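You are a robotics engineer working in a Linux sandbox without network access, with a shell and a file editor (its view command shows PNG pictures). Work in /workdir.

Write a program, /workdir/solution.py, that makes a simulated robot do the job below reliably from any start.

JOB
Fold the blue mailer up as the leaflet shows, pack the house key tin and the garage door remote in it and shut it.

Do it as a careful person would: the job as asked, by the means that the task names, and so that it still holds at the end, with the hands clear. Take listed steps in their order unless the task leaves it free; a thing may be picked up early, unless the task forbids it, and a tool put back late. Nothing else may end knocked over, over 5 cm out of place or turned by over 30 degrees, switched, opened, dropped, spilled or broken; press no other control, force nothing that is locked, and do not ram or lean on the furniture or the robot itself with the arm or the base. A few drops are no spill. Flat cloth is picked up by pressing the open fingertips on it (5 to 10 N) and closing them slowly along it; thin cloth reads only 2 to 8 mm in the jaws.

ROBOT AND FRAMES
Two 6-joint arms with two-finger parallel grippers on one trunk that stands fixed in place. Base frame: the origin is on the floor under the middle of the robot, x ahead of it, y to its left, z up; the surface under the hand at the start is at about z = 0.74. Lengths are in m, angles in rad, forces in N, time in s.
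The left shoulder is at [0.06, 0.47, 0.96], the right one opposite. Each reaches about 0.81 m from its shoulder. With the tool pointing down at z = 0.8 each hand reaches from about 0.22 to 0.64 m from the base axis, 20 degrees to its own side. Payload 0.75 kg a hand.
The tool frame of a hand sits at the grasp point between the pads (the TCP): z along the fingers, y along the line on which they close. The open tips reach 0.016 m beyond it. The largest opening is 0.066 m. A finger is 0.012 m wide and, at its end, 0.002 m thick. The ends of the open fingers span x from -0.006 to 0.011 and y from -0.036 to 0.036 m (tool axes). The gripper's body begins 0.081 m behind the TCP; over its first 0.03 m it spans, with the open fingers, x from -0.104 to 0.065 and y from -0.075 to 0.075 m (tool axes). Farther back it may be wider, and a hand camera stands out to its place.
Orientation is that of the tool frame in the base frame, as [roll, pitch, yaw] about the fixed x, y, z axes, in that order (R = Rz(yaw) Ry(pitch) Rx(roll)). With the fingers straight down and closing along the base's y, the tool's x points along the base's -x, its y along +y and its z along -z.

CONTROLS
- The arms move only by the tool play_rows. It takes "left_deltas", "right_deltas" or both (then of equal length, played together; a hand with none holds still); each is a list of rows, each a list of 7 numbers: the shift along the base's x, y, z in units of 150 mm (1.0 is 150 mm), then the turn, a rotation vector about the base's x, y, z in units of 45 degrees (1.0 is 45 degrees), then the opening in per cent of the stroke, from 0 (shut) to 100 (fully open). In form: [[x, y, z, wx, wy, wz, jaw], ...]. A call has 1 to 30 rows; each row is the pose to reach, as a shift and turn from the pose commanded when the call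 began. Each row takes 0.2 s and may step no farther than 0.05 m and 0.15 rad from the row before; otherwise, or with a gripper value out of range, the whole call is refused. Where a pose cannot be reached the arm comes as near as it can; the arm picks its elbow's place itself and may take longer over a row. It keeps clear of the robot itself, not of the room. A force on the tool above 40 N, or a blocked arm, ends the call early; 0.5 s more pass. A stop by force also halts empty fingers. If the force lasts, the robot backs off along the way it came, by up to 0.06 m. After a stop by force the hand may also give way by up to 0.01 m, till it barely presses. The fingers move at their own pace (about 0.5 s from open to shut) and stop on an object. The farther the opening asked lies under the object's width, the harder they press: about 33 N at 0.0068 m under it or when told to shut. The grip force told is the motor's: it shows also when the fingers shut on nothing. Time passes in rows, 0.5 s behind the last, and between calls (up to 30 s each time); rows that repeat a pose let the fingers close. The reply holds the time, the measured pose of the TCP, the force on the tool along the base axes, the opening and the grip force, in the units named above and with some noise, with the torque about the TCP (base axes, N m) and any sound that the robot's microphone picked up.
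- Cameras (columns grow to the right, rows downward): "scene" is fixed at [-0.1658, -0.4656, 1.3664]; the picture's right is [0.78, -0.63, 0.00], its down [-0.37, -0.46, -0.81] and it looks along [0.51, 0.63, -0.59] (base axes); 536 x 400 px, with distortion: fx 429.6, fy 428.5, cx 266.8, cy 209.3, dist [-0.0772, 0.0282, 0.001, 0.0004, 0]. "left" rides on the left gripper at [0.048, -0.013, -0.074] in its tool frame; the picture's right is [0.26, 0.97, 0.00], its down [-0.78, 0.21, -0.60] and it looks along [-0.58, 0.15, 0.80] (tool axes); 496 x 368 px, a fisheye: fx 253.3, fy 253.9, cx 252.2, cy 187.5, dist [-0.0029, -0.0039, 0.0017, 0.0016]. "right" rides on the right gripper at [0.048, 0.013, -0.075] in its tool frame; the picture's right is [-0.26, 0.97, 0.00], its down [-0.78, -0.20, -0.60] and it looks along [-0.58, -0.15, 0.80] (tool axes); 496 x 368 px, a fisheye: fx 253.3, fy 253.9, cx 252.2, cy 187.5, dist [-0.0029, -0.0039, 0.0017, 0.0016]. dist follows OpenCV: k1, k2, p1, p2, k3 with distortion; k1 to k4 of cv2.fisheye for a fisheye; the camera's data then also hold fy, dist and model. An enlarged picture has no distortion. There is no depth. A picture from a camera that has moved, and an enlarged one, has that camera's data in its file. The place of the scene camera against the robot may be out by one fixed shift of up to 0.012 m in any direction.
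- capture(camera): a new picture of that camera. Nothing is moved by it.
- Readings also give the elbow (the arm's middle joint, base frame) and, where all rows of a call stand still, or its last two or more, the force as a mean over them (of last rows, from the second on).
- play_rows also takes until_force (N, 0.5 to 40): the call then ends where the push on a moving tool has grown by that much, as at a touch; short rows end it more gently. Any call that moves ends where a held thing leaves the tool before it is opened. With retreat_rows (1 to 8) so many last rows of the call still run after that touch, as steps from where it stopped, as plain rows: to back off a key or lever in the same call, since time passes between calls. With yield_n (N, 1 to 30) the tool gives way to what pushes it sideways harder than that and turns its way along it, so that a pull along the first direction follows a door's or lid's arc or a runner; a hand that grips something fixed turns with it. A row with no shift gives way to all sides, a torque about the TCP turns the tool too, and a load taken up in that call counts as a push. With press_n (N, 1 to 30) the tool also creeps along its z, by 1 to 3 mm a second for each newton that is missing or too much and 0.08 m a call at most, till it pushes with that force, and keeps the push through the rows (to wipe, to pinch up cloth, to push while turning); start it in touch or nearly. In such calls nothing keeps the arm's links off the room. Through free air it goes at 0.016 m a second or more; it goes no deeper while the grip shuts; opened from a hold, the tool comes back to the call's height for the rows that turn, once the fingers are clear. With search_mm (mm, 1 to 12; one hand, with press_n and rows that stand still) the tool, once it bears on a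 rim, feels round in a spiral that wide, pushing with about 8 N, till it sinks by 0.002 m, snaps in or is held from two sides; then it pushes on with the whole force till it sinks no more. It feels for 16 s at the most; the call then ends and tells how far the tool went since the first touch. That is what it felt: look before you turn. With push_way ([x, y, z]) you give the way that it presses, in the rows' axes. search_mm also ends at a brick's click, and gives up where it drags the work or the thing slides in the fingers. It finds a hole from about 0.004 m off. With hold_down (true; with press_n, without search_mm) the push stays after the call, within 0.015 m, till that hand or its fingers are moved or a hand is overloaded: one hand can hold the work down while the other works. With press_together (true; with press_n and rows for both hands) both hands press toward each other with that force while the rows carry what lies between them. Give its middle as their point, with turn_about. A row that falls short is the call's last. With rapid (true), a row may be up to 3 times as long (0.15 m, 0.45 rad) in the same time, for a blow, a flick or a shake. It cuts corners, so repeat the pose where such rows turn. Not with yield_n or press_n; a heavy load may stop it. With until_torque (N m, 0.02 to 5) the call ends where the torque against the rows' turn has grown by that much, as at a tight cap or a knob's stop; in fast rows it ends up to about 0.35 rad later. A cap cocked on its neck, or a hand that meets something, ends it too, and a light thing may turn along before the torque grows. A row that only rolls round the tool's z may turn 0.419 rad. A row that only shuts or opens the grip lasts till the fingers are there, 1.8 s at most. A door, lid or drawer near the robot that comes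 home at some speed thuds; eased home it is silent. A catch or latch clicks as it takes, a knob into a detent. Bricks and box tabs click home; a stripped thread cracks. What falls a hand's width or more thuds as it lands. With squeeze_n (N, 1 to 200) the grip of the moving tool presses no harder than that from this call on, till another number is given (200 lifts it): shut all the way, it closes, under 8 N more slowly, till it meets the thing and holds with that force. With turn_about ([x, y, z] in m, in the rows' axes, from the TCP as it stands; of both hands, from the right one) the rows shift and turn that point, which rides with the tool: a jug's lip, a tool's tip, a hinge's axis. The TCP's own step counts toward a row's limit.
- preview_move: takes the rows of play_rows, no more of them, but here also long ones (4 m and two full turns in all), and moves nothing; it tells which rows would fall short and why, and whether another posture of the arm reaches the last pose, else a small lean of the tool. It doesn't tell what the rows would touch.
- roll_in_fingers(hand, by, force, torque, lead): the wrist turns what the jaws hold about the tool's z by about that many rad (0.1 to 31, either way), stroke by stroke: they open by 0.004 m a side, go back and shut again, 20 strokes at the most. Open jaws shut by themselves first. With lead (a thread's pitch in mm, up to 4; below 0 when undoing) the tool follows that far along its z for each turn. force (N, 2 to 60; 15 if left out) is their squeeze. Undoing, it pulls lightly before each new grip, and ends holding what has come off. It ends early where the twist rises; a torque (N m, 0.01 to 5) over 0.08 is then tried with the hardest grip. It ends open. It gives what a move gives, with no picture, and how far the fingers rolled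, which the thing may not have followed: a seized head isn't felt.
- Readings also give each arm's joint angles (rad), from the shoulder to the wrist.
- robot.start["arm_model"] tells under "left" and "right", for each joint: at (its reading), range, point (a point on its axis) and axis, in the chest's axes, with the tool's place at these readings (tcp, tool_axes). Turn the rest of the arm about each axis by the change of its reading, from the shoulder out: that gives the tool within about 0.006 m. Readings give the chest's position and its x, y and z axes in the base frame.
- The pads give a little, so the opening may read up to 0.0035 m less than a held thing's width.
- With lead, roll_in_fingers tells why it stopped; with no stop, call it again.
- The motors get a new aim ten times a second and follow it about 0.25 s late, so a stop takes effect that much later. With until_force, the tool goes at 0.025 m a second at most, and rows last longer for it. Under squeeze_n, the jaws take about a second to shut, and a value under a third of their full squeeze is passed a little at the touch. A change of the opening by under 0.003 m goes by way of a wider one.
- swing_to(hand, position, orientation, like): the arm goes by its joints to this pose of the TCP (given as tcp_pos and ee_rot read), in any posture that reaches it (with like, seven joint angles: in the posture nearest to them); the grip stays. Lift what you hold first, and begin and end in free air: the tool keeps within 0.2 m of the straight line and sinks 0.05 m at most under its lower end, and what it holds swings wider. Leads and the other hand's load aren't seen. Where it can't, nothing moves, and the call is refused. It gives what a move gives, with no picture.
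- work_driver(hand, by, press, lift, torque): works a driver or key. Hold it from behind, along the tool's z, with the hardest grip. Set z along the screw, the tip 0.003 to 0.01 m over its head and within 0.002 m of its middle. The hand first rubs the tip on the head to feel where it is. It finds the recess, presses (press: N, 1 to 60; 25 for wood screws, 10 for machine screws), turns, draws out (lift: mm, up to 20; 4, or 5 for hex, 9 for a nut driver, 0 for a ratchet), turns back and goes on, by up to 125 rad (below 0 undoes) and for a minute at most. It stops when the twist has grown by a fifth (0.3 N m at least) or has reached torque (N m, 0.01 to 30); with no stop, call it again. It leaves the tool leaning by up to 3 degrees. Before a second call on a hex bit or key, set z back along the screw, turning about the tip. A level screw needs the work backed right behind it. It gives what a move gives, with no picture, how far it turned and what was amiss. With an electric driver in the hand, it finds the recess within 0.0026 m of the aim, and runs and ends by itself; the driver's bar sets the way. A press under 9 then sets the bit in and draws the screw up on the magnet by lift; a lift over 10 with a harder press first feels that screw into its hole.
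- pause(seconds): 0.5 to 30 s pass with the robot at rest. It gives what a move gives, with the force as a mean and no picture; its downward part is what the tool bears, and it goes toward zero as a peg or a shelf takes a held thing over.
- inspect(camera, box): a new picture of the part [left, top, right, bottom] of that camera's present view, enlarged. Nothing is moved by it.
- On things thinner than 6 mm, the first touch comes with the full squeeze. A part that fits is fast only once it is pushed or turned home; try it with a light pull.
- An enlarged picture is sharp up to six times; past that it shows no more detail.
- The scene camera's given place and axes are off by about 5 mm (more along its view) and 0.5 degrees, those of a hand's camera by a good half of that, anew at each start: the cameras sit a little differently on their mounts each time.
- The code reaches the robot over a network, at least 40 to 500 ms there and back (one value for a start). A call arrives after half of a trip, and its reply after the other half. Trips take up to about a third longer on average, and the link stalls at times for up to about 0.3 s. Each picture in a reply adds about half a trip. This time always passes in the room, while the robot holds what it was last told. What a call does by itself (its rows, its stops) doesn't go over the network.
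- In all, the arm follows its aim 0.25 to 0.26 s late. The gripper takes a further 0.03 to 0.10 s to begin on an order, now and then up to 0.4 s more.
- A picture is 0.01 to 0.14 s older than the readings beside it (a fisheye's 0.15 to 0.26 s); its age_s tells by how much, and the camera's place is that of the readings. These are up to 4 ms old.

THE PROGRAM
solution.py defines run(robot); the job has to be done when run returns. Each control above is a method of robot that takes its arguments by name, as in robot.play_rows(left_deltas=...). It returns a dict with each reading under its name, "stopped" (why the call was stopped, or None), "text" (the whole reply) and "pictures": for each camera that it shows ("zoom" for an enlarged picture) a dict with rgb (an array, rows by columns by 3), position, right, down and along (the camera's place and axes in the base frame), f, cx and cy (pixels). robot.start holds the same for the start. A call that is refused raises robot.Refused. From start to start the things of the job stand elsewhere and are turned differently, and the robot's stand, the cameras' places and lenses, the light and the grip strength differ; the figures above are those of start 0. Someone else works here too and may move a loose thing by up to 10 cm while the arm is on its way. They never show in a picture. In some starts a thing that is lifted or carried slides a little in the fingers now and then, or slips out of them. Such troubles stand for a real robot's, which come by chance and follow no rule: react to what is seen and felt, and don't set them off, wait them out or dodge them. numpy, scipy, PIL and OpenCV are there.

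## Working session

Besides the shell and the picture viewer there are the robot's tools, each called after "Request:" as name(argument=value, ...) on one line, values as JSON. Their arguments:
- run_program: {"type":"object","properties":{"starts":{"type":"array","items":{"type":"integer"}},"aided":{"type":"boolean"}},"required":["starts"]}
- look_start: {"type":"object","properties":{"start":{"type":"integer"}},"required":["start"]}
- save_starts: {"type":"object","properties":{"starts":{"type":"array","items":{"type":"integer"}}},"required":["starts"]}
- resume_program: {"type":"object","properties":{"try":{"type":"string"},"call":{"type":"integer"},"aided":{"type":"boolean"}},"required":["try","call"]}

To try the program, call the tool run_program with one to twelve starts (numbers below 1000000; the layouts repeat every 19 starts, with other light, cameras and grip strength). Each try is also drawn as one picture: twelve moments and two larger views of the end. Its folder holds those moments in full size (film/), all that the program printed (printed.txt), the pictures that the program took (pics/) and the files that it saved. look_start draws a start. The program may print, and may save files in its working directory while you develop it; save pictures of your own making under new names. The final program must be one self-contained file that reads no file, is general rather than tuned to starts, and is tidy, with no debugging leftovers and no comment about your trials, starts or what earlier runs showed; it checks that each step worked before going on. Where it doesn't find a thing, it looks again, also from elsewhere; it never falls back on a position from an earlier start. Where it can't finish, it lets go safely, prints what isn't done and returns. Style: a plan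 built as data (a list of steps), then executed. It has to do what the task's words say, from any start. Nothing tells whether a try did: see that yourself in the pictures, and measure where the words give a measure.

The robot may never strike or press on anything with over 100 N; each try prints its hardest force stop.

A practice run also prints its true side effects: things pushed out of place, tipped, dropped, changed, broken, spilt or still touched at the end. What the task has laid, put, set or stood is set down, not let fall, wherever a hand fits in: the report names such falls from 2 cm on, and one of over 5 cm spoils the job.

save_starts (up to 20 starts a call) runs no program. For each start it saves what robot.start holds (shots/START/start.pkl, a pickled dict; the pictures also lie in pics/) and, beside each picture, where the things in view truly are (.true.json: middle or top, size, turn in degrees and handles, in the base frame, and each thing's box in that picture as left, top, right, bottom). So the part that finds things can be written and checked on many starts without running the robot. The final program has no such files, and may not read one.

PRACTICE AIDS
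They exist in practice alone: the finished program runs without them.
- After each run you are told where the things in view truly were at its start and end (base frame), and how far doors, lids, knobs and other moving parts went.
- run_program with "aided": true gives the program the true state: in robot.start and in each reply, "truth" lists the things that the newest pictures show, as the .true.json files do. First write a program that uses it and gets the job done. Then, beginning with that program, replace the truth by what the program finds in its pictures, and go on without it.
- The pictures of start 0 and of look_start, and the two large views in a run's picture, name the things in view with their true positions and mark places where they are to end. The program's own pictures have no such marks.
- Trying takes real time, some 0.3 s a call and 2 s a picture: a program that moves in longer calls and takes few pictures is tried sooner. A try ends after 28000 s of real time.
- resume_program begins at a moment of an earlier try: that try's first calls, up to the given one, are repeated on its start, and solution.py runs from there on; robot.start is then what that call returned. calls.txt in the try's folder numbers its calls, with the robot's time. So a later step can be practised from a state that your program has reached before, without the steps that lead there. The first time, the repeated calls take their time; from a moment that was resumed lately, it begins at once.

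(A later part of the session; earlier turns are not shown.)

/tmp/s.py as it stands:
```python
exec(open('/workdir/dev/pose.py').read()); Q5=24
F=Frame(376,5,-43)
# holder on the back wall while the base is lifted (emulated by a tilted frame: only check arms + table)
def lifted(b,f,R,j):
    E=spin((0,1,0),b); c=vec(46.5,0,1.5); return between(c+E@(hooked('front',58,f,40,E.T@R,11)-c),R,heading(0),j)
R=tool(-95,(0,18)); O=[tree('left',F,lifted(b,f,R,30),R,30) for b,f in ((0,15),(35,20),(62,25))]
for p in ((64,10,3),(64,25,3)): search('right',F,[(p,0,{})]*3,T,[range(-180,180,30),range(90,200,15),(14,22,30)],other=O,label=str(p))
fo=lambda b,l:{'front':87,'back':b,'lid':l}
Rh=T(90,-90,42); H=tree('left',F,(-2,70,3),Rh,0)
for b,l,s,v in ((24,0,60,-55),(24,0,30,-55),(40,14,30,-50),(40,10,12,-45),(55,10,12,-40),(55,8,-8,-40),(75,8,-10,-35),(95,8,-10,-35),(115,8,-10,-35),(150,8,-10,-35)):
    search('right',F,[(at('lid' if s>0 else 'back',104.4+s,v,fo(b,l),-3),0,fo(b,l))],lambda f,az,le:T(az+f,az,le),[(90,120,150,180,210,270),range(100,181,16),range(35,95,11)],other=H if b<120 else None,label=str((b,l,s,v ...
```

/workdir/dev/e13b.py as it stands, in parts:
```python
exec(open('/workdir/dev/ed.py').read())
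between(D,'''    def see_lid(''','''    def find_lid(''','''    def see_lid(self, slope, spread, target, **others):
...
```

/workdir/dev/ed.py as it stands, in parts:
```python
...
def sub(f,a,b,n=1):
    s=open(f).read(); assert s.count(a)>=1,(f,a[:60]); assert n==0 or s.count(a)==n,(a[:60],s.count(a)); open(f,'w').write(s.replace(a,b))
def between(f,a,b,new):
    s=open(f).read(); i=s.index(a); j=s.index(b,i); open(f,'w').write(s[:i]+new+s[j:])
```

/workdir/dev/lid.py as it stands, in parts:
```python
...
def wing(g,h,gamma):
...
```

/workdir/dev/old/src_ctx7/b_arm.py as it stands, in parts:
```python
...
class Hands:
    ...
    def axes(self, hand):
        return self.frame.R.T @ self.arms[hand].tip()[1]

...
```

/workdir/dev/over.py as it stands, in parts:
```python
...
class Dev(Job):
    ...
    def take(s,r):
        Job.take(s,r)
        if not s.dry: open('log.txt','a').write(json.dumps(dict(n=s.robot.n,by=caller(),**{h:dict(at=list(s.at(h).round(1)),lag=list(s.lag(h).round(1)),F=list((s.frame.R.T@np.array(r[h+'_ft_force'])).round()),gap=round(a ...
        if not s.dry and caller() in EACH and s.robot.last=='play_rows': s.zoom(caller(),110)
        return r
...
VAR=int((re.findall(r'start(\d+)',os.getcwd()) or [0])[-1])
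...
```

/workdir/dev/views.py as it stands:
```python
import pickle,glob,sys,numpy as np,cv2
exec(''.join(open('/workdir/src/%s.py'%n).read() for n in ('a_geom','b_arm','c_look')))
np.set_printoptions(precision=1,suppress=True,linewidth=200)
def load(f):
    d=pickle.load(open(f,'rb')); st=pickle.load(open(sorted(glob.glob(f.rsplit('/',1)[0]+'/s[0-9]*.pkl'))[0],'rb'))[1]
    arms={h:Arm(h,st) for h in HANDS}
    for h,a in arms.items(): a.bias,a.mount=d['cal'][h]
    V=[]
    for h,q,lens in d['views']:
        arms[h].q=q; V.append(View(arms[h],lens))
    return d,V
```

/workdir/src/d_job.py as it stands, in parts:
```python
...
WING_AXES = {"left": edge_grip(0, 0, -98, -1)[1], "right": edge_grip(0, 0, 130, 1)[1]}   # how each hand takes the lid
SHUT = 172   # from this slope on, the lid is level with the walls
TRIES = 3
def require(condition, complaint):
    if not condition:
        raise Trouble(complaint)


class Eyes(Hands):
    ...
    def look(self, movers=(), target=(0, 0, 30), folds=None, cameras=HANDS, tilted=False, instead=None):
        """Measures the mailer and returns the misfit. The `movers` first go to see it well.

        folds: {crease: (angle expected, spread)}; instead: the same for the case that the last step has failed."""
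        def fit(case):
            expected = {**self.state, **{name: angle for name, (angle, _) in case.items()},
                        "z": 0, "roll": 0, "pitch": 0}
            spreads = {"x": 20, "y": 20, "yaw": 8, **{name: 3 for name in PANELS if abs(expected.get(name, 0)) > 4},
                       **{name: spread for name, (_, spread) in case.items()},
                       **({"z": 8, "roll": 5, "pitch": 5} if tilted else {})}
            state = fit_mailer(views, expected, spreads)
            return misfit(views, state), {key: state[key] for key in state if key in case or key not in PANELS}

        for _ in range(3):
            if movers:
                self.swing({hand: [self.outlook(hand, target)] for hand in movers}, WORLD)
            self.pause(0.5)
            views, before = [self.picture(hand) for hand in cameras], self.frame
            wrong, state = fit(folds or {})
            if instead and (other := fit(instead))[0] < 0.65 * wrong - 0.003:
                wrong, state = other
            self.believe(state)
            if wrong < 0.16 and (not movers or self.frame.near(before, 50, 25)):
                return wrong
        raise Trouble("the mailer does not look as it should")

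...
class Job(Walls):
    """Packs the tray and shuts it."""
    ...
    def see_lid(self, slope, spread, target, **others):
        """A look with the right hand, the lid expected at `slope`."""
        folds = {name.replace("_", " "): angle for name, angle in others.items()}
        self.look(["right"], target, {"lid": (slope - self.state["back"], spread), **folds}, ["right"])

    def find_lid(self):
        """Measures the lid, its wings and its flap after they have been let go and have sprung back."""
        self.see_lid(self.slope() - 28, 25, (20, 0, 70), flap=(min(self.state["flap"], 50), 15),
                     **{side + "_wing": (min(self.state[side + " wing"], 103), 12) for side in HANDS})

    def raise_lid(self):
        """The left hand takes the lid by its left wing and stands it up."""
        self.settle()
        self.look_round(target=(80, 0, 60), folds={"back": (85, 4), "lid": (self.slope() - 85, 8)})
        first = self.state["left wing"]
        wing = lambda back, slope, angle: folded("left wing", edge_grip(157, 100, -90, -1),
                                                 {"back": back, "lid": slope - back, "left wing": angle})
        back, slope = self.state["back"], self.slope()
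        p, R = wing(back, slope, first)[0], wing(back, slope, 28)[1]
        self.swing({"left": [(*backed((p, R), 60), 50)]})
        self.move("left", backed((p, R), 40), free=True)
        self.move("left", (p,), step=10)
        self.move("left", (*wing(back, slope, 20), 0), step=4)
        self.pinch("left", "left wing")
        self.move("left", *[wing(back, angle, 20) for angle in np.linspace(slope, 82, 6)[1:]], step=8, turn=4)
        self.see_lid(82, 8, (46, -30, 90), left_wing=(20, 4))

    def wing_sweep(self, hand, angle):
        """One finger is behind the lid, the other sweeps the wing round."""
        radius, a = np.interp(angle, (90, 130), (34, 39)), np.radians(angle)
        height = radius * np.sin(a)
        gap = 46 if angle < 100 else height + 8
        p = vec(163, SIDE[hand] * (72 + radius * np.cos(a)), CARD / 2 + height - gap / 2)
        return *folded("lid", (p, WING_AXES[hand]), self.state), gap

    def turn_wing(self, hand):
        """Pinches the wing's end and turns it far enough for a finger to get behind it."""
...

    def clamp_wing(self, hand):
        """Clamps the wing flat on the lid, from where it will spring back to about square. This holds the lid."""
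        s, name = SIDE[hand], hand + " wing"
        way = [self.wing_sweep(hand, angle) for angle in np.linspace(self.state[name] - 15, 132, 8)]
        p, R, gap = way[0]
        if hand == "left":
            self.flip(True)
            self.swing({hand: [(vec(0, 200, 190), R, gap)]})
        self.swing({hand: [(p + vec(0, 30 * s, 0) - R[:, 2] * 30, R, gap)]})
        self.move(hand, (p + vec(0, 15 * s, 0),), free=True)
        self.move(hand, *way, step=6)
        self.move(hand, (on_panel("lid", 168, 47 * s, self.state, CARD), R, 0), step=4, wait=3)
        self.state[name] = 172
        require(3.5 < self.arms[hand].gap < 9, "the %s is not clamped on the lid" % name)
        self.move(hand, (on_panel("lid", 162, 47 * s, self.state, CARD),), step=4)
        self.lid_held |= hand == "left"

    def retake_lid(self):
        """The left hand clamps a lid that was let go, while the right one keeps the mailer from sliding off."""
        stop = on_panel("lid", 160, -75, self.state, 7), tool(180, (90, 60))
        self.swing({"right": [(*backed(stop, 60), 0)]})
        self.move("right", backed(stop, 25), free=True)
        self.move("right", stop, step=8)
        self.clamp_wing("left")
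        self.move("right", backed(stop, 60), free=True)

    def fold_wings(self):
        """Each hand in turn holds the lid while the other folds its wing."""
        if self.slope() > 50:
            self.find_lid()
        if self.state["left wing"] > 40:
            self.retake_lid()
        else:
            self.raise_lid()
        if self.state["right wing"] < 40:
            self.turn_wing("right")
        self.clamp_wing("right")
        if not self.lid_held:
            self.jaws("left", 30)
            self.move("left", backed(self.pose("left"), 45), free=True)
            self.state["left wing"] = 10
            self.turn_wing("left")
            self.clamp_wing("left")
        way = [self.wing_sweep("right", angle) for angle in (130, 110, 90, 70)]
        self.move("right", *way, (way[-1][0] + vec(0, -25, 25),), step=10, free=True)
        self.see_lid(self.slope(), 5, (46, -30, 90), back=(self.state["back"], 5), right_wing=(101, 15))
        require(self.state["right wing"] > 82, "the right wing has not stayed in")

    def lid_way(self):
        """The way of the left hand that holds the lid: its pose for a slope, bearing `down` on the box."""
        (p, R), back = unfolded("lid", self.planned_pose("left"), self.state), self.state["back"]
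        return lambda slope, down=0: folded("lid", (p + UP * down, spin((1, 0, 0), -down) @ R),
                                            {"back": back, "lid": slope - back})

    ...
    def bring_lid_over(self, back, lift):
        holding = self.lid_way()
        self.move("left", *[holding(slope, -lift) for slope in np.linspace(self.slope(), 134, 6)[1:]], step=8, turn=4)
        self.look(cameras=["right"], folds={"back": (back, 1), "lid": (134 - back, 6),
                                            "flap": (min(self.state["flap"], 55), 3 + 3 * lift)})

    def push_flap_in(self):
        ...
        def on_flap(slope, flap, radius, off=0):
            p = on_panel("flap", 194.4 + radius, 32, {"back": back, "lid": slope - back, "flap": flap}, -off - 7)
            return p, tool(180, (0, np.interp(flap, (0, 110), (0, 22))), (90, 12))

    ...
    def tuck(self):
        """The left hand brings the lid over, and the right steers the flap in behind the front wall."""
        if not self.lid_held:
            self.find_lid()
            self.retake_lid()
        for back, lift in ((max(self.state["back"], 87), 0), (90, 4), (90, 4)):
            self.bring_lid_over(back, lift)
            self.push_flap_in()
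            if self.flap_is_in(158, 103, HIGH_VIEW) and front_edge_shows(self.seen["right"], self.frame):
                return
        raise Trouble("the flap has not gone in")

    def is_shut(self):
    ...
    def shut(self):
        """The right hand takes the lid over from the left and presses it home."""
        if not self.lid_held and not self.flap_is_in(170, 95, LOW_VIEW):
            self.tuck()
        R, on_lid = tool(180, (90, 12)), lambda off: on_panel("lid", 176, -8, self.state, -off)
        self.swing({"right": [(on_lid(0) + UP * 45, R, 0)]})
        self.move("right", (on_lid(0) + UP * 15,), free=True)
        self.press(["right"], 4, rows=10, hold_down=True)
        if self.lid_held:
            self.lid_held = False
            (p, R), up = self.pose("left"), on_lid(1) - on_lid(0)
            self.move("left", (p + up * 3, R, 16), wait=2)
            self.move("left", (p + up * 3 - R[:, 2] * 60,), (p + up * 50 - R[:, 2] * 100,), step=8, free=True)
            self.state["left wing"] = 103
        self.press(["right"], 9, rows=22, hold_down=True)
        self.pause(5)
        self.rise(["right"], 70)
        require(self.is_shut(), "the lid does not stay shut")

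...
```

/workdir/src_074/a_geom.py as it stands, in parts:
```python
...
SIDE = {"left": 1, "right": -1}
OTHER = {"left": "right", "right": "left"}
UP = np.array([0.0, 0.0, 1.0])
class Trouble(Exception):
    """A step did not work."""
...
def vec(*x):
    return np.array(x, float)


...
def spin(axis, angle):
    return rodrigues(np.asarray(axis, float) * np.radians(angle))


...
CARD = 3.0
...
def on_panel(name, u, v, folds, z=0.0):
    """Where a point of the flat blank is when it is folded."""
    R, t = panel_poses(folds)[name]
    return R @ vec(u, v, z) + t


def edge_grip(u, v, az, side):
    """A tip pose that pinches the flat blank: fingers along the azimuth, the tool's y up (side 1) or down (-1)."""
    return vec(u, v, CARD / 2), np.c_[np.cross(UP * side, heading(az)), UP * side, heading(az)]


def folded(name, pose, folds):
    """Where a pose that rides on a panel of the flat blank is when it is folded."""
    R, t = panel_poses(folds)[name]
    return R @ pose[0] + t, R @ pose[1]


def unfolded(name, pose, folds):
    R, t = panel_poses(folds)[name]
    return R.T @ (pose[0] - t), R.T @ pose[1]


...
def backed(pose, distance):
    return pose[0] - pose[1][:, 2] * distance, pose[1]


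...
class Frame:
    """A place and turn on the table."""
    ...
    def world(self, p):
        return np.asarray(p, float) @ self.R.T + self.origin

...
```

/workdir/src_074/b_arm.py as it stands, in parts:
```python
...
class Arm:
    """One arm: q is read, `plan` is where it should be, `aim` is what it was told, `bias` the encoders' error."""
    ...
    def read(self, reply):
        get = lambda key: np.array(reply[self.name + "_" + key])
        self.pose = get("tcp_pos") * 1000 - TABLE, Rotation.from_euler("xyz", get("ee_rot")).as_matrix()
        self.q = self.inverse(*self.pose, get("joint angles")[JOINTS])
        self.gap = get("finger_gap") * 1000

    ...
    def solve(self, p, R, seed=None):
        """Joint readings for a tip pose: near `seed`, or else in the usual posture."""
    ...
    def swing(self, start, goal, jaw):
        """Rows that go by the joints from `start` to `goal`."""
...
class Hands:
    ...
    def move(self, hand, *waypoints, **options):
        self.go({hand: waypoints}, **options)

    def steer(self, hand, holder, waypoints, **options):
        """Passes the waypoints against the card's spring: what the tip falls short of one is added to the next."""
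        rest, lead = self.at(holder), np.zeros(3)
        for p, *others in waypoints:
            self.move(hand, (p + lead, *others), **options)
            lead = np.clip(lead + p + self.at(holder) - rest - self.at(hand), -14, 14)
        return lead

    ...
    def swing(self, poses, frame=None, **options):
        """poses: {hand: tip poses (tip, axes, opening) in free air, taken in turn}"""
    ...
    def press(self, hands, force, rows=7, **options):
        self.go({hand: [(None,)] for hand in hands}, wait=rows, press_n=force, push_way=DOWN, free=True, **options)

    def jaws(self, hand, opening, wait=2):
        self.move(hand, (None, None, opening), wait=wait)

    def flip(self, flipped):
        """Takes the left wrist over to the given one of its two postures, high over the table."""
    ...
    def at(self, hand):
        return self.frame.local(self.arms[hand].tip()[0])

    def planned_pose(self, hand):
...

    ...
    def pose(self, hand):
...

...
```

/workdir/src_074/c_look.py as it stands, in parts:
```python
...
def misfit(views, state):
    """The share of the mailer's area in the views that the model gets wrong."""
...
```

```bash
cd /workdir && cat > dev/ws.py <<'E'
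exec(open('/workdir/dev/views.py').read())
for f in sorted(glob.glob('runs/07[23]_start*/v*.pkl')):
    tag=f.split('/')[-1][5:-4]
    if tag not in('find_lid','settle','raise_lid'): continue
    T=pickle.load(open(f,'rb'))['truth']
    if T.get('right wing',0)<20: continue
    d,V=load(f); st=d['state']; out=[]
    for w in('left wing','right wing'):
        A=np.arange(-5,125,10); m=[misfit(V,{**st,w:a})*1000 for a in A]
        out.append('%s true %.0f fit %.0f: %s'%(w[0],T.get(w,-99),st[w],' '.join('%.0f'%x for x in m)))
    print(f[9:21],tag[:6],len(V),' | '.join(out))
E
python3 dev/ws.py
```

```text
start44/v055 find_l 1 l true 7 fit 8: 15 7 12 19 26 31 34 36 36 35 31 26 22 | r true 61 fit 102: 118 110 97 80 58 33 8 8 7 8 7 7 6
start44/v056 settle 2 l true 7 fit 9: 27 21 22 30 41 52 61 66 65 64 62 59 60 | r true 61 fit 101: 74 68 61 52 42 31 21 15 15 16 18 22 28
start44/v060 settle 2 l true 7 fit 8: 22 18 20 26 34 40 45 47 48 46 44 42 39 | r true 61 fit 101: 79 72 62 51 38 25 13 10 10 11 15 19 25
start44/v061 raise_ 2 l true 7 fit 9: 26 16 15 26 40 55 71 84 85 85 84 82 80 | r true 61 fit 102: 80 70 57 43 27 13 11 10 10 11 13 16 20
start44/v062 raise_ 1 l true 14 fit 18: 24 13 8 12 19 26 32 38 42 45 46 43 38 | r true 61 fit 102: 114 100 81 57 29 10 10 9 8 8 8 8 8
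start46/v061 find_l 1 l true 60 fit 65: 59 52 45 38 32 27 23 22 23 25 30 35 43 | r true 104 fit 104: 135 127 115 97 76 51 24 23 22 22 22 22 21
start46/v062 find_l 1 l true 60 fit 67: 56 49 42 35 29 23 20 19 19 21 26 31 40 | r true 104 fit 105: 133 125 112 95 74 48 21 20 20 20 19 19 18
start46/v063 find_l 1 l true 60 fit 69: 66 57 51 43 37 31 25 22 24 28 32 38 46 | r true 103 fit 105: 140 133 120 103 81 55 27 24 24 24 23 22 22
start57/v055 find_l 1 l true 61 fit 62: 43 35 27 20 14 8 4 4 5 8 13 18 26 | r true 104 fit 106: 121 112 100 82 59 33 6 5 4 4 4 4 4
start58/v051 find_l 1 l true 103 fit 106: 50 51 52 53 54 53 52 50 46 41 34 23 26 | r true 103 fit 97: 107 103 96 83 68 47 25 25 25 24 23 22 22
start59/v055 find_l 1 l true 104 fit 105: 14 5 4 4 4 4 4 4 4 4 4 4 4 | r true 103 fit 96: 22 16 18 11 5 4 4 4 4 4 4 4 4
start60/v056 find_l 1 l true 60 fit 62: 43 36 28 21 14 8 4 4 5 8 12 18 25 | r true 104 fit 105: 120 112 99 81 58 31 5 5 4 4 4 3 3
start61/v057 find_l 1 l true 103 fit 106: 53 56 58 60 61 61 60 58 54 48 40 28 29 | r true 103 fit 98: 97 98 96 89 79 65 40 28 28 27 27 27 26
start61/v058 find_l 1 l true 103 fit 105: 64 59 60 63 64 64 62 60 56 51 44 36 41 | r true 103 fit 96: 148 140 127 111 90 64 40 37 37 36 36 36 35
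start62/v059 find_l 1 l true 104 fit 103: 11 11 10 10 10 10 10 10 10 10 10 10 10 | r true 103 fit 95: 65 39 16 14 10 10 10 10 10 10 10 10 10
start63/v054 find_l 1 l true 11 fit 11: 14 4 4 13 20 25 30 33 34 33 31 27 23 | r true 102 fit 102: 112 101 87 68 45 18 3 3 3 3 3 2 2
start63/v055 settle 2 l true 11 fit 11: 10 5 5 10 16 21 25 28 30 29 28 25 23 | r true 102 fit 103: 67 64 60 53 43 31 19 18 16 13 9 3 7
start63/v059 settle 2 l true 11 fit 11: 12 7 6 11 18 23 28 30 31 30 29 26 25 | r true 102 fit 102: 62 59 56 51 43 32 21 18 16 13 9 4 8
start63/v060 raise_ 2 l true 11 fit 11: 25 15 9 19 33 48 64 77 78 78 78 77 74 | r true 102 fit 102: 70 63 55 45 31 17 14 14 13 12 11 9 10
start63/v061 raise_ 1 l true 17 fit 20: 25 13 4 5 11 18 25 31 35 38 39 36 32 | r true 102 fit 102: 108 92 72 47 17 5 4 4 4 4 4 4 4
start68/v056 find_l 1 l true 12 fit 13: 16 7 3 11 18 24 28 30 31 30 27 23 19 | r true 62 fit 103: 116 107 92 73 49 22 4 4 4 3 3 3 3
start68/v057 settle 2 l true 12 fit 12: 18 13 11 17 26 35 42 47 47 46 45 42 42 | r true 62 fit 102: 60 54 47 38 27 17 8 5 4 5 8 12 18
start68/v061 settle 2 l true 12 fit 13: 19 15 13 18 23 26 28 30 32 31 29 27 25 | r true 60 fit 102: 72 65 57 46 33 21 8 5 5 7 10 15 21
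start68/v062 raise_ 2 l true 12 fit 13: 31 20 14 23 37 52 69 83 84 84 84 83 81 | r true 60 fit 102: 73 64 55 44 30 16 14 13 13 13 14 15 17
start68/v063 raise_ 1 l true 17 fit 20: 26 14 6 7 14 21 28 33 38 40 42 40 35 | r true 60 fit 102: 114 97 74 46 15 7 7 6 6 5 5 5 5
```

```bash
cd /workdir
cat dev/ed.py; cat dev/dry.py | head -60; python3 - <<'E'
exec(open('/workdir/dev/ed.py').read())
sub(D,'''        for _ in range(3):
            self.move(hand, (vec(17, 78 * s, z), axes(5), 0), wait=3)
            self.move(hand, (vec(17, 80 * s, z - 2), axes(-12)), turn=2, wait=1)
            if self.clicked:''','''        for rocked_before in range(3):
            self.move(hand, (vec(17, 78 * s, z), axes(5), 0), wait=3)
            self.move(hand, (vec(17, 80 * s, z - 2), axes(-12)), turn=2, wait=1)
            if self.clicked and rocked_before:''')
sub(D,'''(min(self.state[side + " wing"], 103), 12)''','''(min(self.state[side + " wing"], 100), 20)''')
sub(D,'''        self.move("left", *[wing(back, angle, 20) for angle in np.linspace(slope, 82, 6)[1:]], step=8, turn=4)
        self.see_lid(82, 8, (46, -30, 90), left_wing=(20, 4))
''','''        self.move("left", *[wing(back, angle, 20) for angle in (*np.linspace(slope, PREBEND, 8)[1:],
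                                                                (PREBEND + UPRIGHT) / 2, UPRIGHT)], step=8, turn=4)
        self.see_lid(UPRIGHT, 8, (46, -30, 90), left_wing=(20, 4))
''')
sub(D,'''SHUT = 172 ''','''PREBEND, UPRIGHT, INWARD, WING_GAP = 108, 84, 6, 15.5
SHUT = 172 ''')
between(D,'    def clamp_wing(self, hand):','    def retake_lid(self):','''    def clamp_wing(self, hand, gap):
        """Clamps the wing over the lid, from where it will spring back to about square. This holds the lid."""
        s, name = SIDE[hand], hand + " wing"
        way = [self.wing_sweep(hand, angle) for angle in np.linspace(self.state[name] - 15, 132, 7)]
        p, R, wide = way[0]
        if hand == "left":
            self.flip(True)
            self.swing({hand: [(vec(0, 200, 190), R, wide)]})
        self.swing({hand: [(p + vec(0, 30 * s, 0) - R[:, 2] * 30, R, wide)]})
        self.move(hand, (p + vec(0, 15 * s, 0),), free=True)
        self.steer(hand, OTHER[hand], way, step=6)
        grip = lambda u: on_panel("lid", u, 47 * s, self.state, max(CARD, gap / 2))
        self.move(hand, (grip(168), R, gap), step=4, wait=3)
        require(self.arms[hand].gap > 2 and abs(self.at(hand) - grip(168))[1] < 7, "the %s is not clamped" % name)
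        self.state[name] = 156 if gap else 172
        self.move(hand, (grip(162),), step=4)
        self.lid_held |= hand == "left"

''')
sub(D,'''        self.clamp_wing("left")
        self.move("right", backed(stop, 60), free=True)''','''        self.clamp_wing("left", 0)
        self.move("right", backed(stop, 60), free=True)''')
sub(D,'''        if self.state["right wing"] < 40:
            self.turn_wing("right")
        self.clamp_wing("right")
''','''        if self.state["right wing"] < 50:
            self.turn_wing("right")
            self.see_lid(self.slope(), 5, (46, -30, 90), right_wing=(55, 15))
            require(self.state["right wing"] > 45, "the right wing has not turned")
        self.state["right wing"] = 60
        self.clamp_wing("right", WING_GAP)
''')
sub(D,'''            self.clamp_wing("left")
        way =''','''            self.clamp_wing("left", WING_GAP)
        way =''')
sub(D,'''right_wing=(101, 15))''','''right_wing=(95, 15))''')
sub(D,'''    def lid_way(self):
        """The way of the left hand that holds the lid: its pose for a slope, bearing `down` on the box."""
        (p, R), back = unfolded("lid", self.planned_pose("left"), self.state), self.state["back"]
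        return lambda slope, down=0: folded("lid", (p + UP * down, spin((1, 0, 0), -down) @ R),''','''    def lid_way(self, inward=0):
        """The way of the left hand that holds the lid: its pose for a slope, bearing `down` on the box."""
        (p, R), back = unfolded("lid", self.planned_pose("left"), self.state), self.state["back"]
        return lambda slope, down=0: folded("lid", (p + vec(-inward, 0, down), spin((1, 0, 0), -down) @ R),''')
sub(D,'''        holding = self.lid_way()
        self.move("left", *[holding(slope, -lift) for slope in np.linspace(self.slope(), 134, 6)[1:]], step=8, turn=4)''','''        holding = self.lid_way(INWARD * (self.arms["left"].jaw > 0))
        self.move("left", *[holding(slope, -lift) for slope in np.linspace(self.slope(), 134, 6)], step=8, turn=4)''')
sub(D,'''194.4 + radius, 32, {''','''194.4 + radius, 36, {''')
sub(D,'''                return
        raise Trouble("the flap has not gone in")''','''                return
            self.jaws("left", 0)
        raise Trouble("the flap has not gone in")''')
sub(D,'''        self.press(["right"], 4, rows=10, hold_down=True)
        if self.lid_held:
            self.lid_held = False
            (p, R), up = self.pose("left"), on_lid(1) - on_lid(0)
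            self.move("left", (p + up * 3, R, 16), wait=2)
''','''        if self.lid_held and self.arms["left"].jaw:
            self.move("right", (on_lid(0),), step=4, wait=1)
        else:
            self.press(["right"], 4, rows=10, hold_down=True)
        if self.lid_held:
            self.lid_held = False
            (p, R), up = self.pose("left"), on_lid(1) - on_lid(0)
            self.move("left", (p + up * 3, R, max(16, self.arms["left"].jaw + 4)), wait=2)
''')
sub(D,'''self.state["left wing"] = 103''','''self.state["left wing"] = 98''')
sub(O,"gap=round(a.gap,1),","gap=round(a.gap,1),grip=r.get(h+'_finger_force'),")
E
cat > dev/var.py <<'E'
EACH=('clamp_wing','bring_lid_over','push_flap_in','shut')
ENDS=(13,14,15,16)
PREBEND,UPRIGHT,INWARD={0:(108,84,6),1:(120,96,6),2:(120,96,2),3:(108,84,11)}[{74:0,44:0,81:0,70:1,63:1,82:1,75:2,68:2,69:3,83:3,84:2}.get(VAR,int(os.environ.get('V',0)))]
if VAR in(74,70,75): EACH+=('seat',)
if VAR==76:
    PREBEND,UPRIGHT,WING_GAP=82,82,0; EACH=('clamp_wing','turn_wing'); FIRST=[1,1]
    def _steer(s,hand,holder,way,**o):
        if s.at_step==13 and FIRST[0]: FIRST[0]=0; return s.move(hand,*way,**o)
        return Job.steer(s,hand,holder,way,**o)
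    def _see(s,slope,spread,target,**o):
        if o.get('right_wing')==(55,15) and FIRST[1]: FIRST[1]=0; return
        return Job.see_lid(s,slope,spread,target,**o)
    Dev.steer,Dev.see_lid=_steer,_see
    _caller=caller
    def caller():
        f=sys._getframe(2)
        while f.f_code.co_name in ('look','look_round','play','go','move','swing','together','jaws','press','take','pause','rise','touch_down','steer','see_lid','flap_is_in','_steer','_see'): f=f.f_back
        return f.f_code.co_name
E
./mk "$(cat dev/var.py)"; (V=0 python3 dev/dry.py 2>&1 | tail -25 | cut -c1-170) ; echo ----; (V=1 python3 dev/dry.py 2>&1 | awk '/== 13/,0' | cut -c1-170); rm -f dev.txt
```

```text
A,B,C,D=['/workdir/src/%s.py'%n for n in ('a_geom','b_arm','c_look','d_job')]; O='/workdir/dev/over.py'
def sub(f,a,b,n=1):
    s=open(f).read(); assert s.count(a)>=1,(f,a[:60]); assert n==0 or s.count(a)==n,(a[:60],s.count(a)); open(f,'w').write(s.replace(a,b))
def between(f,a,b,new):
    s=open(f).read(); i=s.index(a); j=s.index(b,i); open(f,'w').write(s[:i]+new+s[j:])
"""dry run of solution.py with ideal arms; reports clearances"""
import sys,pickle,numpy as np,os,runpy
from scipy.spatial import cKDTree
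from scipy.spatial.transform import Rotation as Rot
import cv2
M={}; exec(compile(open('/workdir/solution.py').read(),'solution.py','exec'),M); os.makedirs('/tmp/dry',exist_ok=True); os.chdir('/tmp/dry')
def loft(levels,step=4):
    P=[]
    for (d0,*a),(d1,*b) in zip(levels,levels[1:]):
        for k in np.linspace(0,1,int((d1-d0)/step)+2):
            x0,x1,y0,y1=np.array(a)*(1-k)+np.array(b)*k; d=d0+(d1-d0)*k
            xs=np.linspace(x0,x1,int((x1-x0)/step)+2); ys=np.linspace(y0,y1,int((y1-y0)/step)+2)
            if (d==levels[0][0] or d==levels[-1][0]): P+=[(x,y,-d) for x in xs for y in ys]
            else: P+=[(x,y,-d) for x in xs for y in (y0,y1)]+[(x,y,-d) for x in (x0,x1) for y in ys]
    return np.array(P)
def bx(d0,d1,*a): return loft([(d0,*a),(d1,*a)],7)
FING=loft([(0,-6,6,0,2),(50,-23,21,4.5,22.5),(66,-29,26,6,26),(77,-27,24,7,26),(88,-20,20,7,26)])
def parts(h,jaw):
    fy=-13 if h=='left' else 13
    return {'finger':np.r_[FING+[0,jaw/2,0],(FING+[0,jaw/2,0])*[1,-1,1]],**BODY,'cube':CUBE+[0,fy,0]}
BODY={'bar':np.r_[bx(88,118,-21,21,-76,76),bx(100,120,-37,28,-35,35)],'d405':np.r_[bx(111,155,-117,-68,-24,24),bx(128,150,-68,-40,-12,12)],'wrist':np.r_[bx(100,150,-40,14,-18,18),bx(150,225,-31,31,-31,31)]}
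CUBE=np.r_[bx(87,110,40,62,-11,11),bx(98,106,20,40,-4,4)]
def cloud(arm,q,jaw):
    p,R=arm.tip(q); C={k:v@R.T+p for k,v in parts(arm.name,jaw).items()}
    _,_,A,P=arm.chain(q+arm.bias); w=p-R[:,2]*200; e=P[2]; ax=A[3]*np.sign(A[3]@(w-e)); L=(w-e)@ax
    n=np.cross(ax,[0,0,1]); n/=np.linalg.norm(n); m=np.cross(ax,n)
    C['forearm']=np.array([w-ax*s+32*(n*np.cos(t)+m*np.sin(t)) for s in np.arange(0,L,12) for t in np.arange(0,6.28,0.52)])
    return C
def pdist(P,name,pose):
    R,t=pose; Q=(P-t)@R; dz=abs(Q[:,2]-1.5)-1.5; poly=np.array(M['PANELS'][name][3],float)
    near=(dz<12)&(Q[:,:2]>poly.min(0)-12).all(1)&(Q[:,:2]<poly.max(0)+12).all(1)
    if not near.any(): return 99
    Q=Q[near]; dz=dz[near]; c=poly.astype('f4')
    e=np.array([max(0,-cv2.pointPolygonTest(c,(float(x),float(y)),True)) for x,y in Q[:,:2]])
    return np.where(e>0,np.hypot(e,np.maximum(dz,0)),dz).min()
def clearances(g,Q,J,hands):
    C={h:cloud(g.arms[h],Q[h],J[h]) for h in Q}; out={}; poses=M['panel_poses'](g.state)
    for h in hands:
        for k,P in C[h].items():
            if k!='finger': out[h[0]+'.'+k+'/table']=P[:,2].min()
            out[h[0]+'.'+k+'/stand']=np.hypot(np.maximum(P[:,0]-180,0),np.maximum(P[:,2]-117,0)).min()-8
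            out[h[0]+'.'+k+'/leaflet']=np.hypot(np.maximum((650+P[:,2]*0.35-P[:,0])*0.94,0),np.maximum(abs(P[:,1]-110)-230,0)).min()-8
            out[h[0]+'.'+k+'/vases']=min(np.linalg.norm(np.maximum([1,-1,1]*(P-c),0)[:,[0]]*0+np.maximum(np.c_[c[0]-P[:,0],P[:,1]-c[1],P[:,2]-c[2]],0),axis=1).min() for c in (np.array([378,-435,155]),np.array([275,-400,50])))-10
            L=g.frame.local(P); r=getattr(g,'roll',0); c=np.array([0,-np.sign(r)*121,0]); L=(L-c)@M['spin']((1,0,0),r)+c
            if L[:,2].min()<215 and k!='finger' and 'x' in g.state:
                for n in poses:
                    if k=='finger' and abs(poses[n][0][2,2]-1)<1e-3 and poses[n][1][2]<1 and not r: continue
                    out[h[0]+'.'+k+'/'+n]=pdist(L,n,poses[n])+((4.6 if J[h]>4 or not getattr(g,'pinch',{}).get(h) else 9) if k=='finger' else 0)
    for k,P in C['left'].items():
        T=cKDTree(P)
        for m,S in C['right'].items(): out['l.%s/r.%s'%(k,m)]=min(99,T.query(S,distance_upper_bound=30)[0].min())-8
    return out
class Mock:
    dry=None
    class Refused(Exception): pass
    def __init__(s):
        s.start=pickle.load(open('/workdir/shots/11/start.pkl','rb')); s.r=dict(s.start,text='',stopped=None); s.t=0; s.q=None; s.n=0; s.place=eval(os.environ.get('PLACE','370,53,-7'))
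    def play_rows(s,**k):
        g=s.dry; s.n+=1; s.r=dict(s.r); hs=[h for h in g.arms if h+'_deltas' in k]; n=len(k[hs[0]+'_deltas']); worst={}; s.t+=n*.2+.7
        if s.q is None: s.q={h:a.q.copy() for h,a in g.arms.items()}; s.aim={h:a.q.copy() for h,a in g.arms.items()}; s.j={h:66 for h in g.arms}
#185 seat:1154 (3 rows)  l.d405/r.wrist=-2@1
#186 seat:1155 (6 rows)  r.d405/flap=3@1 l.d405/r.wrist=-2@1
== 10 fold_side
#213 seat:1151 (10 rows)  l.wrist/r.d405=1@9
#214 seat:1154 (3 rows)  l.wrist/r.d405=1@1
#215 seat:1155 (6 rows)  l.d405/flap=3@1 l.wrist/r.d405=0@1
#217 seat:1151 (10 rows)  l.wrist/r.d405=1@9
#218 seat:1154 (3 rows)  l.wrist/r.d405=1@1
#219 seat:1155 (6 rows)  l.d405/flap=3@1 l.wrist/r.d405=0@1
#221 seat:1151 (10 rows)  l.wrist/r.d405=1@9
#222 seat:1154 (3 rows)  l.wrist/r.d405=1@1
#223 seat:1155 (6 rows)  l.d405/flap=3@1 l.wrist/r.d405=0@1
== 11 pack
== 12 pack
== 13 fold_wings
!! Trouble('the left hand cannot reach [421. 102. 108.] (joints [  26.   49.  113.  125.   84. -178.])') [('fold_wings', 1356), ('raise_lid', 1295), ('move', 378)]
Could not fold the wings in: the left hand cannot reach [421. 102. 108.] (joints [  26.   49.  113.  125.   84. -178.])
== 13 fold_wings
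!! Trouble('the left hand cannot reach [421. 102. 108.] (joints [  26.   49.  113.  125.   84. -178.])') [('fold_wings', 1356), ('raise_lid', 1295), ('move', 378)]
Could not fold the wings in: the left hand cannot reach [421. 102. 108.] (joints [  26.   49.  113.  125.   84. -178.])
== 13 fold_wings
!! Trouble('the left hand cannot reach [421. 102. 108.] (joints [  26.   49.  113.  125.   84. -178.])') [('fold_wings', 1356), ('raise_lid', 1295), ('move', 378)]
Could not fold the wings in: the left hand cannot reach [421. 102. 108.] (joints [  26.   49.  113.  125.   84. -178.])
Not done: fold the wings in; tuck the flap in; shut the lid; square the front wall
time 621 s, 296 calls
----
== 13 fold_wings
!! Trouble('the left hand cannot reach [424. 101. 109.] (joints [  26.   48.  113.  125.   82. -174.])') [('fold_wings', 1356), ('raise_lid', 1295), ('move', 378)]
Could not fold the wings in: the left hand cannot reach [424. 101. 109.] (joints [  26.   48.  113.  125.   82. -174.])
== 13 fold_wings
!! Trouble('the left hand cannot reach [424. 101. 109.] (joints [  26.   48.  113.  125.   82. -174.])') [('fold_wings', 1356), ('raise_lid', 1295), ('move', 378)]
Could not fold the wings in: the left hand cannot reach [424. 101. 109.] (joints [  26.   48.  113.  125.   82. -174.])
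== 13 fold_wings
!! Trouble('the left hand cannot reach [424. 101. 109.] (joints [  26.   48.  113.  125.   82. -174.])') [('fold_wings', 1356), ('raise_lid', 1295), ('move', 378)]
Could not fold the wings in: the left hand cannot reach [424. 101. 109.] (joints [  26.   48.  113.  125.   82. -174.])
Not done: fold the wings in; tuck the flap in; shut the lid; square the front wall
time 621 s, 296 calls
```

```bash
cd /workdir && cat > /tmp/scan.py <<'E'
exec(open('/workdir/dev/views.py').read())
st=pickle.load(open('/workdir/shots/11/start.pkl','rb')); arm=Arm('left',st); print(np.degrees(arm.limits).round().tolist())
F=Frame(375,10,-9)
for az in(-90,-105,-120,-135):
  for w in (0,20):
    out=[]
    for slope in(25,60,82,100,112,125):
        p,R=folded('left wing',edge_grip(157,100,az,-1),{'back':85,'lid':slope-85,'left wing':w})
        try: out.append(str(np.degrees(arm.solve(F.world(p),F.R@R))[3:].round().astype(int).tolist()))
        except Trouble as e: out.append('X'+str(e).split('joints')[1][-18:])
    print(az,w,*out)
E
python3 /tmp/scan.py
```

```text
[[-175.0, 175.0], [-104.0, 70.0], [2.0, 178.0], [-175.0, 175.0], [-105.0, 126.0], [-175.0, 175.0]]
-90 0 [98, 83, -74] [99, 83, -112] [99, 83, -137] [100, 84, -157] [100, 84, -171] [101, 84, 173]
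-90 20 [94, 62, -72] [113, 65, -122] [122, 73, -152] X126.   82. -174.]) [126, 88, 172] [125, 93, 158]
-105 0 [83, 89, -61] [83, 79, -100] [87, 72, -127] [93, 69, -151] [99, 68, -168] [105, 68, 173]
-105 20 [74, 71, -54] [92, 57, -103] [110, 57, -140] [123, 63, -169] X. 130.  70. 174.]) [134, 79, 158]
-120 0 X.  73. 101. -43.]) [66, 79, -87] [71, 65, -113] [83, 54, -140] [94, 50, -161] [110, 50, 174]
-120 20 [60, 86, -39] [68, 57, -81] [89, 44, -118] [116, 44, -157] X. 132.  50. 178.]) [144, 61, 157]
-135 0 X.  67. 118. -31.]) [51, 85, -74] [53, 62, -96] [64, 43, -120] [82, 33, -145] X. 114.  30. 176.])
-135 20 X.  58. 114. -13.]) [48, 66, -61] [58, 41, -87] [91, 26, -129] [130, 27, -173] [157, 40, 154]
```

```bash
cd /workdir && sed -i 's/for w in (0,20)/for w in (-15,10)/; s/(-90,-105,-120,-135)/(-90,-100)/; s/(25,60,82,100,112,125)/(25,82,96,108,116,122)/' /tmp/scan.py && python3 /tmp/scan.py
```

```text
[[-175.0, 175.0], [-104.0, 70.0], [2.0, 178.0], [-175.0, 175.0], [-105.0, 126.0], [-175.0, 175.0]]
-90 -15 X. 103.  96. -70.]) [89, 94, -125] [86, 92, -140] [85, 89, -153] [84, 86, -162] [84, 85, -169]
-90 10 [96, 73, -74] [110, 78, -144] [112, 81, -161] X113.   83. -176.]) X. 113.  85. 175.]) [113, 87, 168]
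-100 -15 X.  95.  99. -62.]) [81, 89, -122] [80, 84, -138] [81, 79, -152] [82, 76, -161] [83, 74, -169]
-100 10 [84, 77, -64] [102, 68, -137] [108, 70, -157] [112, 72, -173] X. 115.  75. 176.]) [116, 76, 168]
```

```bash
cd /workdir && python3 - <<'E'
exec(open('/workdir/dev/ed.py').read())
between(D,'''        self.move("left", *[wing(back, angle, 20) for angle in (*np''','''    def wing_sweep''','''        ease = lambda angle: np.interp(angle, EASE[0], EASE[1])   # keeps the wrist within its range
        self.move("left", *[wing(back, angle, ease(angle)) for angle in (*np.linspace(slope, PREBEND, 8)[1:], UPRIGHT)],
                  step=8, turn=4)
        self.see_lid(UPRIGHT, 8, (46, -30, 90), left_wing=(ease(UPRIGHT), 4))

''')
sub(D,'''PREBEND, UPRIGHT,''','''EASE = (30, 116), (20, -14)
PREBEND, UPRIGHT,''')
sub(D,'''self.state["left wing"] = 10''','''self.state["left wing"] = 5''')
sub('/workdir/dev/var.py','(120,96,','(116,94,',0)
sub('/workdir/dev/var.py','82,82,0;','82,82,0; EASE=(0,1),(20,20);')
E
./mk "$(cat dev/var.py)"; (V=3 python3 dev/dry.py 2>&1 | awk '/== 13/,0' | cut -c1-170 > /tmp/d0.txt) & (V=1 python3 dev/dry.py 2>&1 | awk '/== 13/,0' | cut -c1-170 > /tmp/d1.txt); wait; cat /tmp/d0.txt; echo ---; cat /tmp/d1.txt; rm -f dev.txt; sed -n 60,100p dev/dry.py | cut -c1-220
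```

```text
== 13 fold_wings
flip [ 15.  -5.   0. 122. -90. -22.  48.]
== 14 tuck
#329 steer:384 (2 rows)  r.bar/flap=-1@2
#330 push_flap_in:1409 (14 rows)  l.bar/table=0@14 r.bar/flap=-1@7
#331 push_flap_in:1413 (9 rows)  r.bar/flap=3@1
== 15 shut
#336 shut:1445 (3 rows)  l.bar/table=0@3
#337 shut:1446 (16 rows)  l.bar/table=-2@1
== 16 square_up
time 777 s, 356 calls
---
== 13 fold_wings
flip [ 15.  -5.   0. 122. -90. -22.  48.]
== 14 tuck
#329 steer:384 (2 rows)  r.bar/flap=-1@2
#330 push_flap_in:1409 (14 rows)  l.bar/table=2@14 r.bar/flap=-1@7
#331 push_flap_in:1413 (9 rows)  r.bar/flap=3@1
== 15 shut
#336 shut:1445 (3 rows)  l.bar/table=2@3
#337 shut:1446 (16 rows)  l.bar/table=0@1
== 16 square_up
time 777 s, 356 calls
        if s.q is None: s.q={h:a.q.copy() for h,a in g.arms.items()}; s.aim={h:a.q.copy() for h,a in g.arms.items()}; s.j={h:66 for h in g.arms}
        P0={h:g.arms[h].forward(s.aim[h]) for h in hs}; qs={h:[] for h in hs}; last={h:np.zeros(6) for h in hs}
        for i in range(n):
            for h in hs:
                a=g.arms[h]; w=np.array(k[h+'_deltas'][i]); p=P0[h][0]+w[:3]*150; R=Rot.from_rotvec(w[3:6]*np.pi/4).as_matrix()@P0[h][1]
                if np.linalg.norm(w[:3]-last[h][:3])*150>50 or (Rot.from_rotvec(w[3:6]*np.pi/4)*Rot.from_rotvec(last[h][3:6]*np.pi/4).inv()).magnitude()>.15: print('   ROW TOO LONG',h,i)
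                last[h]=w; s.aim[h]=a.inverse(p,R,s.aim[h]); s.q[h]=np.clip(s.q[h],s.aim[h]-M['PLAY'],s.aim[h]+M['PLAY']); s.j[h]=w[6]*.66; qs[h].append(np.degrees(s.q[h]))
            if s.n>=SKIP and (i%2==0 or i==n-1):
                for key,v in clearances(g,s.q,s.j,hs).items():
                    if v<worst.get(key,(99,))[0]: worst[key]=(v,i+1)
        note=''
        for h in hs:
            p,R=g.arms[h].forward(s.q[h]); s.r[h+'_tcp_pos']=(p+M['TABLE'])/1000; s.r[h+'_ee_rot']=Rot.from_matrix(R).as_euler('xyz'); s.r[h+'_joint angles']=np.insert(s.q[h],2,0); s.r[h+'_finger_gap']=s.j[h]/1000
            Q=np.array(qs[h])
            if os.environ.get('Q') or abs(Q[:,4]).min()<(27 if k.get('press_n') else 16) or abs(Q[:,[3,5]]).max()>163 or Q[:,1].max()>66 or Q[:,2].min()<14: note+=' %s q%s q5min %.0f'%(h[0],Q[-1].round().astype(int),abs(
        bad=' '.join('%s=%.0f@%d'%(k,*v) for k,v in worst.items() if v[0]<4)
        if (bad or note) and s.n>=SKIP:
            f=sys._getframe()
            while f.f_code.co_name in ('play_rows','play','go','swing','together','call','move','jaws','press','rise','look','look_round'): f=f.f_back
            print('#%d %s:%d (%d rows)'%(s.n,f.f_code.co_name,f.f_lineno,n),note,bad)
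        return s.r
    def swing_to(s,hand,position,orientation,like):
        h=hand; s.q[h]=np.delete(like,2); s.aim[h]=s.q[h].copy(); s.r=dict(s.r); s.r[h+'_tcp_pos']=position; s.r[h+'_ee_rot']=orientation; s.r[h+'_joint angles']=like; s.t+=4; print('flip',np.degrees(like).round()); retu
    def setup(s,job,G): G['require']=lambda *a:0; G['LOG']=print
    def pause(s,seconds): s.t+=seconds; return s.r
if __name__=='__main__':
    SKIP=int(sys.argv[1]) if len(sys.argv)>1 else 0
    m=Mock(); M['run'](m); print('time %.0f s, %d calls'%(m.t,m.n))
```

```bash
cd /workdir && python3 - <<'E'
exec(open('/workdir/dev/ed.py').read())
sub(D,'''        self.move(hand, (grip(168), R, gap), step=4, wait=3)
''','''        if gap and hand == "left":   # tilted, so that the gripper will stay clear of the table
            R = folded("lid", (p, spin((1, 0, 0), -6) @ WING_AXES[hand]), self.state)[1]
        self.move(hand, (grip(168), R, gap), step=4, wait=3)
''')
E
./mk "$(cat dev/var.py)"; (V=3 python3 dev/dry.py 255 2>&1 | awk '/== 13/,0' | cut -c1-170 > /tmp/d0.txt) & (V=1 python3 dev/dry.py 255 2>&1 | awk '/== 13/,0' | cut -c1-170 > /tmp/d1.txt); wait; cat /tmp/d0.txt; echo ---; cat /tmp/d1.txt; rm -f dev.txt
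```

```text
== 13 fold_wings
flip [ 15.  -5.   0. 122. -90. -22.  48.]
== 14 tuck
#329 steer:384 (2 rows)  r.bar/flap=-1@2
#330 push_flap_in:1411 (14 rows)  r.bar/flap=-1@7
#331 push_flap_in:1415 (9 rows)  r.bar/flap=3@1
== 15 shut
== 16 square_up
time 777 s, 356 calls
---
== 13 fold_wings
flip [ 15.  -5.   0. 122. -90. -22.  48.]
== 14 tuck
#329 steer:384 (2 rows)  r.bar/flap=-1@2
#330 push_flap_in:1411 (14 rows)  r.bar/flap=-1@7
#331 push_flap_in:1415 (9 rows)  r.bar/flap=3@1
== 15 shut
== 16 square_up
time 778 s, 356 calls
```

```bash
cd /workdir && echo "ONCE=(14,15)" >> dev/var.py && ./mk "$(cat dev/var.py)" && cp -r src src_075 && tail -22 solution.py | cut -c1-120
```

```text
    try: type(_run)(src,globals())(spy)
    except Stop: pass
    if not dry: print('t',spy.t)
EACH=('clamp_wing','bring_lid_over','push_flap_in','shut')
ENDS=(13,14,15,16)
PREBEND,UPRIGHT,INWARD={0:(108,84,6),1:(116,94,6),2:(116,94,2),3:(108,84,11)}[{74:0,44:0,81:0,70:1,63:1,82:1,75:2,68:2,6
if VAR in(74,70,75): EACH+=('seat',)
if VAR==76:
    PREBEND,UPRIGHT,WING_GAP=82,82,0; EASE=(0,1),(20,20); EACH=('clamp_wing','turn_wing'); FIRST=[1,1]
    def _steer(s,hand,holder,way,**o):
        if s.at_step==13 and FIRST[0]: FIRST[0]=0; return s.move(hand,*way,**o)
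        return Job.steer(s,hand,holder,way,**o)
    def _see(s,slope,spread,target,**o):
        if o.get('right_wing')==(55,15) and FIRST[1]: FIRST[1]=0; return
        return Job.see_lid(s,slope,spread,target,**o)
    Dev.steer,Dev.see_lid=_steer,_see
    _caller=caller
    def caller():
        f=sys._getframe(2)
        while f.f_code.co_name in ('look','look_round','play','go','move','swing','together','jaws','press','take','paus
        return f.f_code.co_name
ONCE=(14,15)
```

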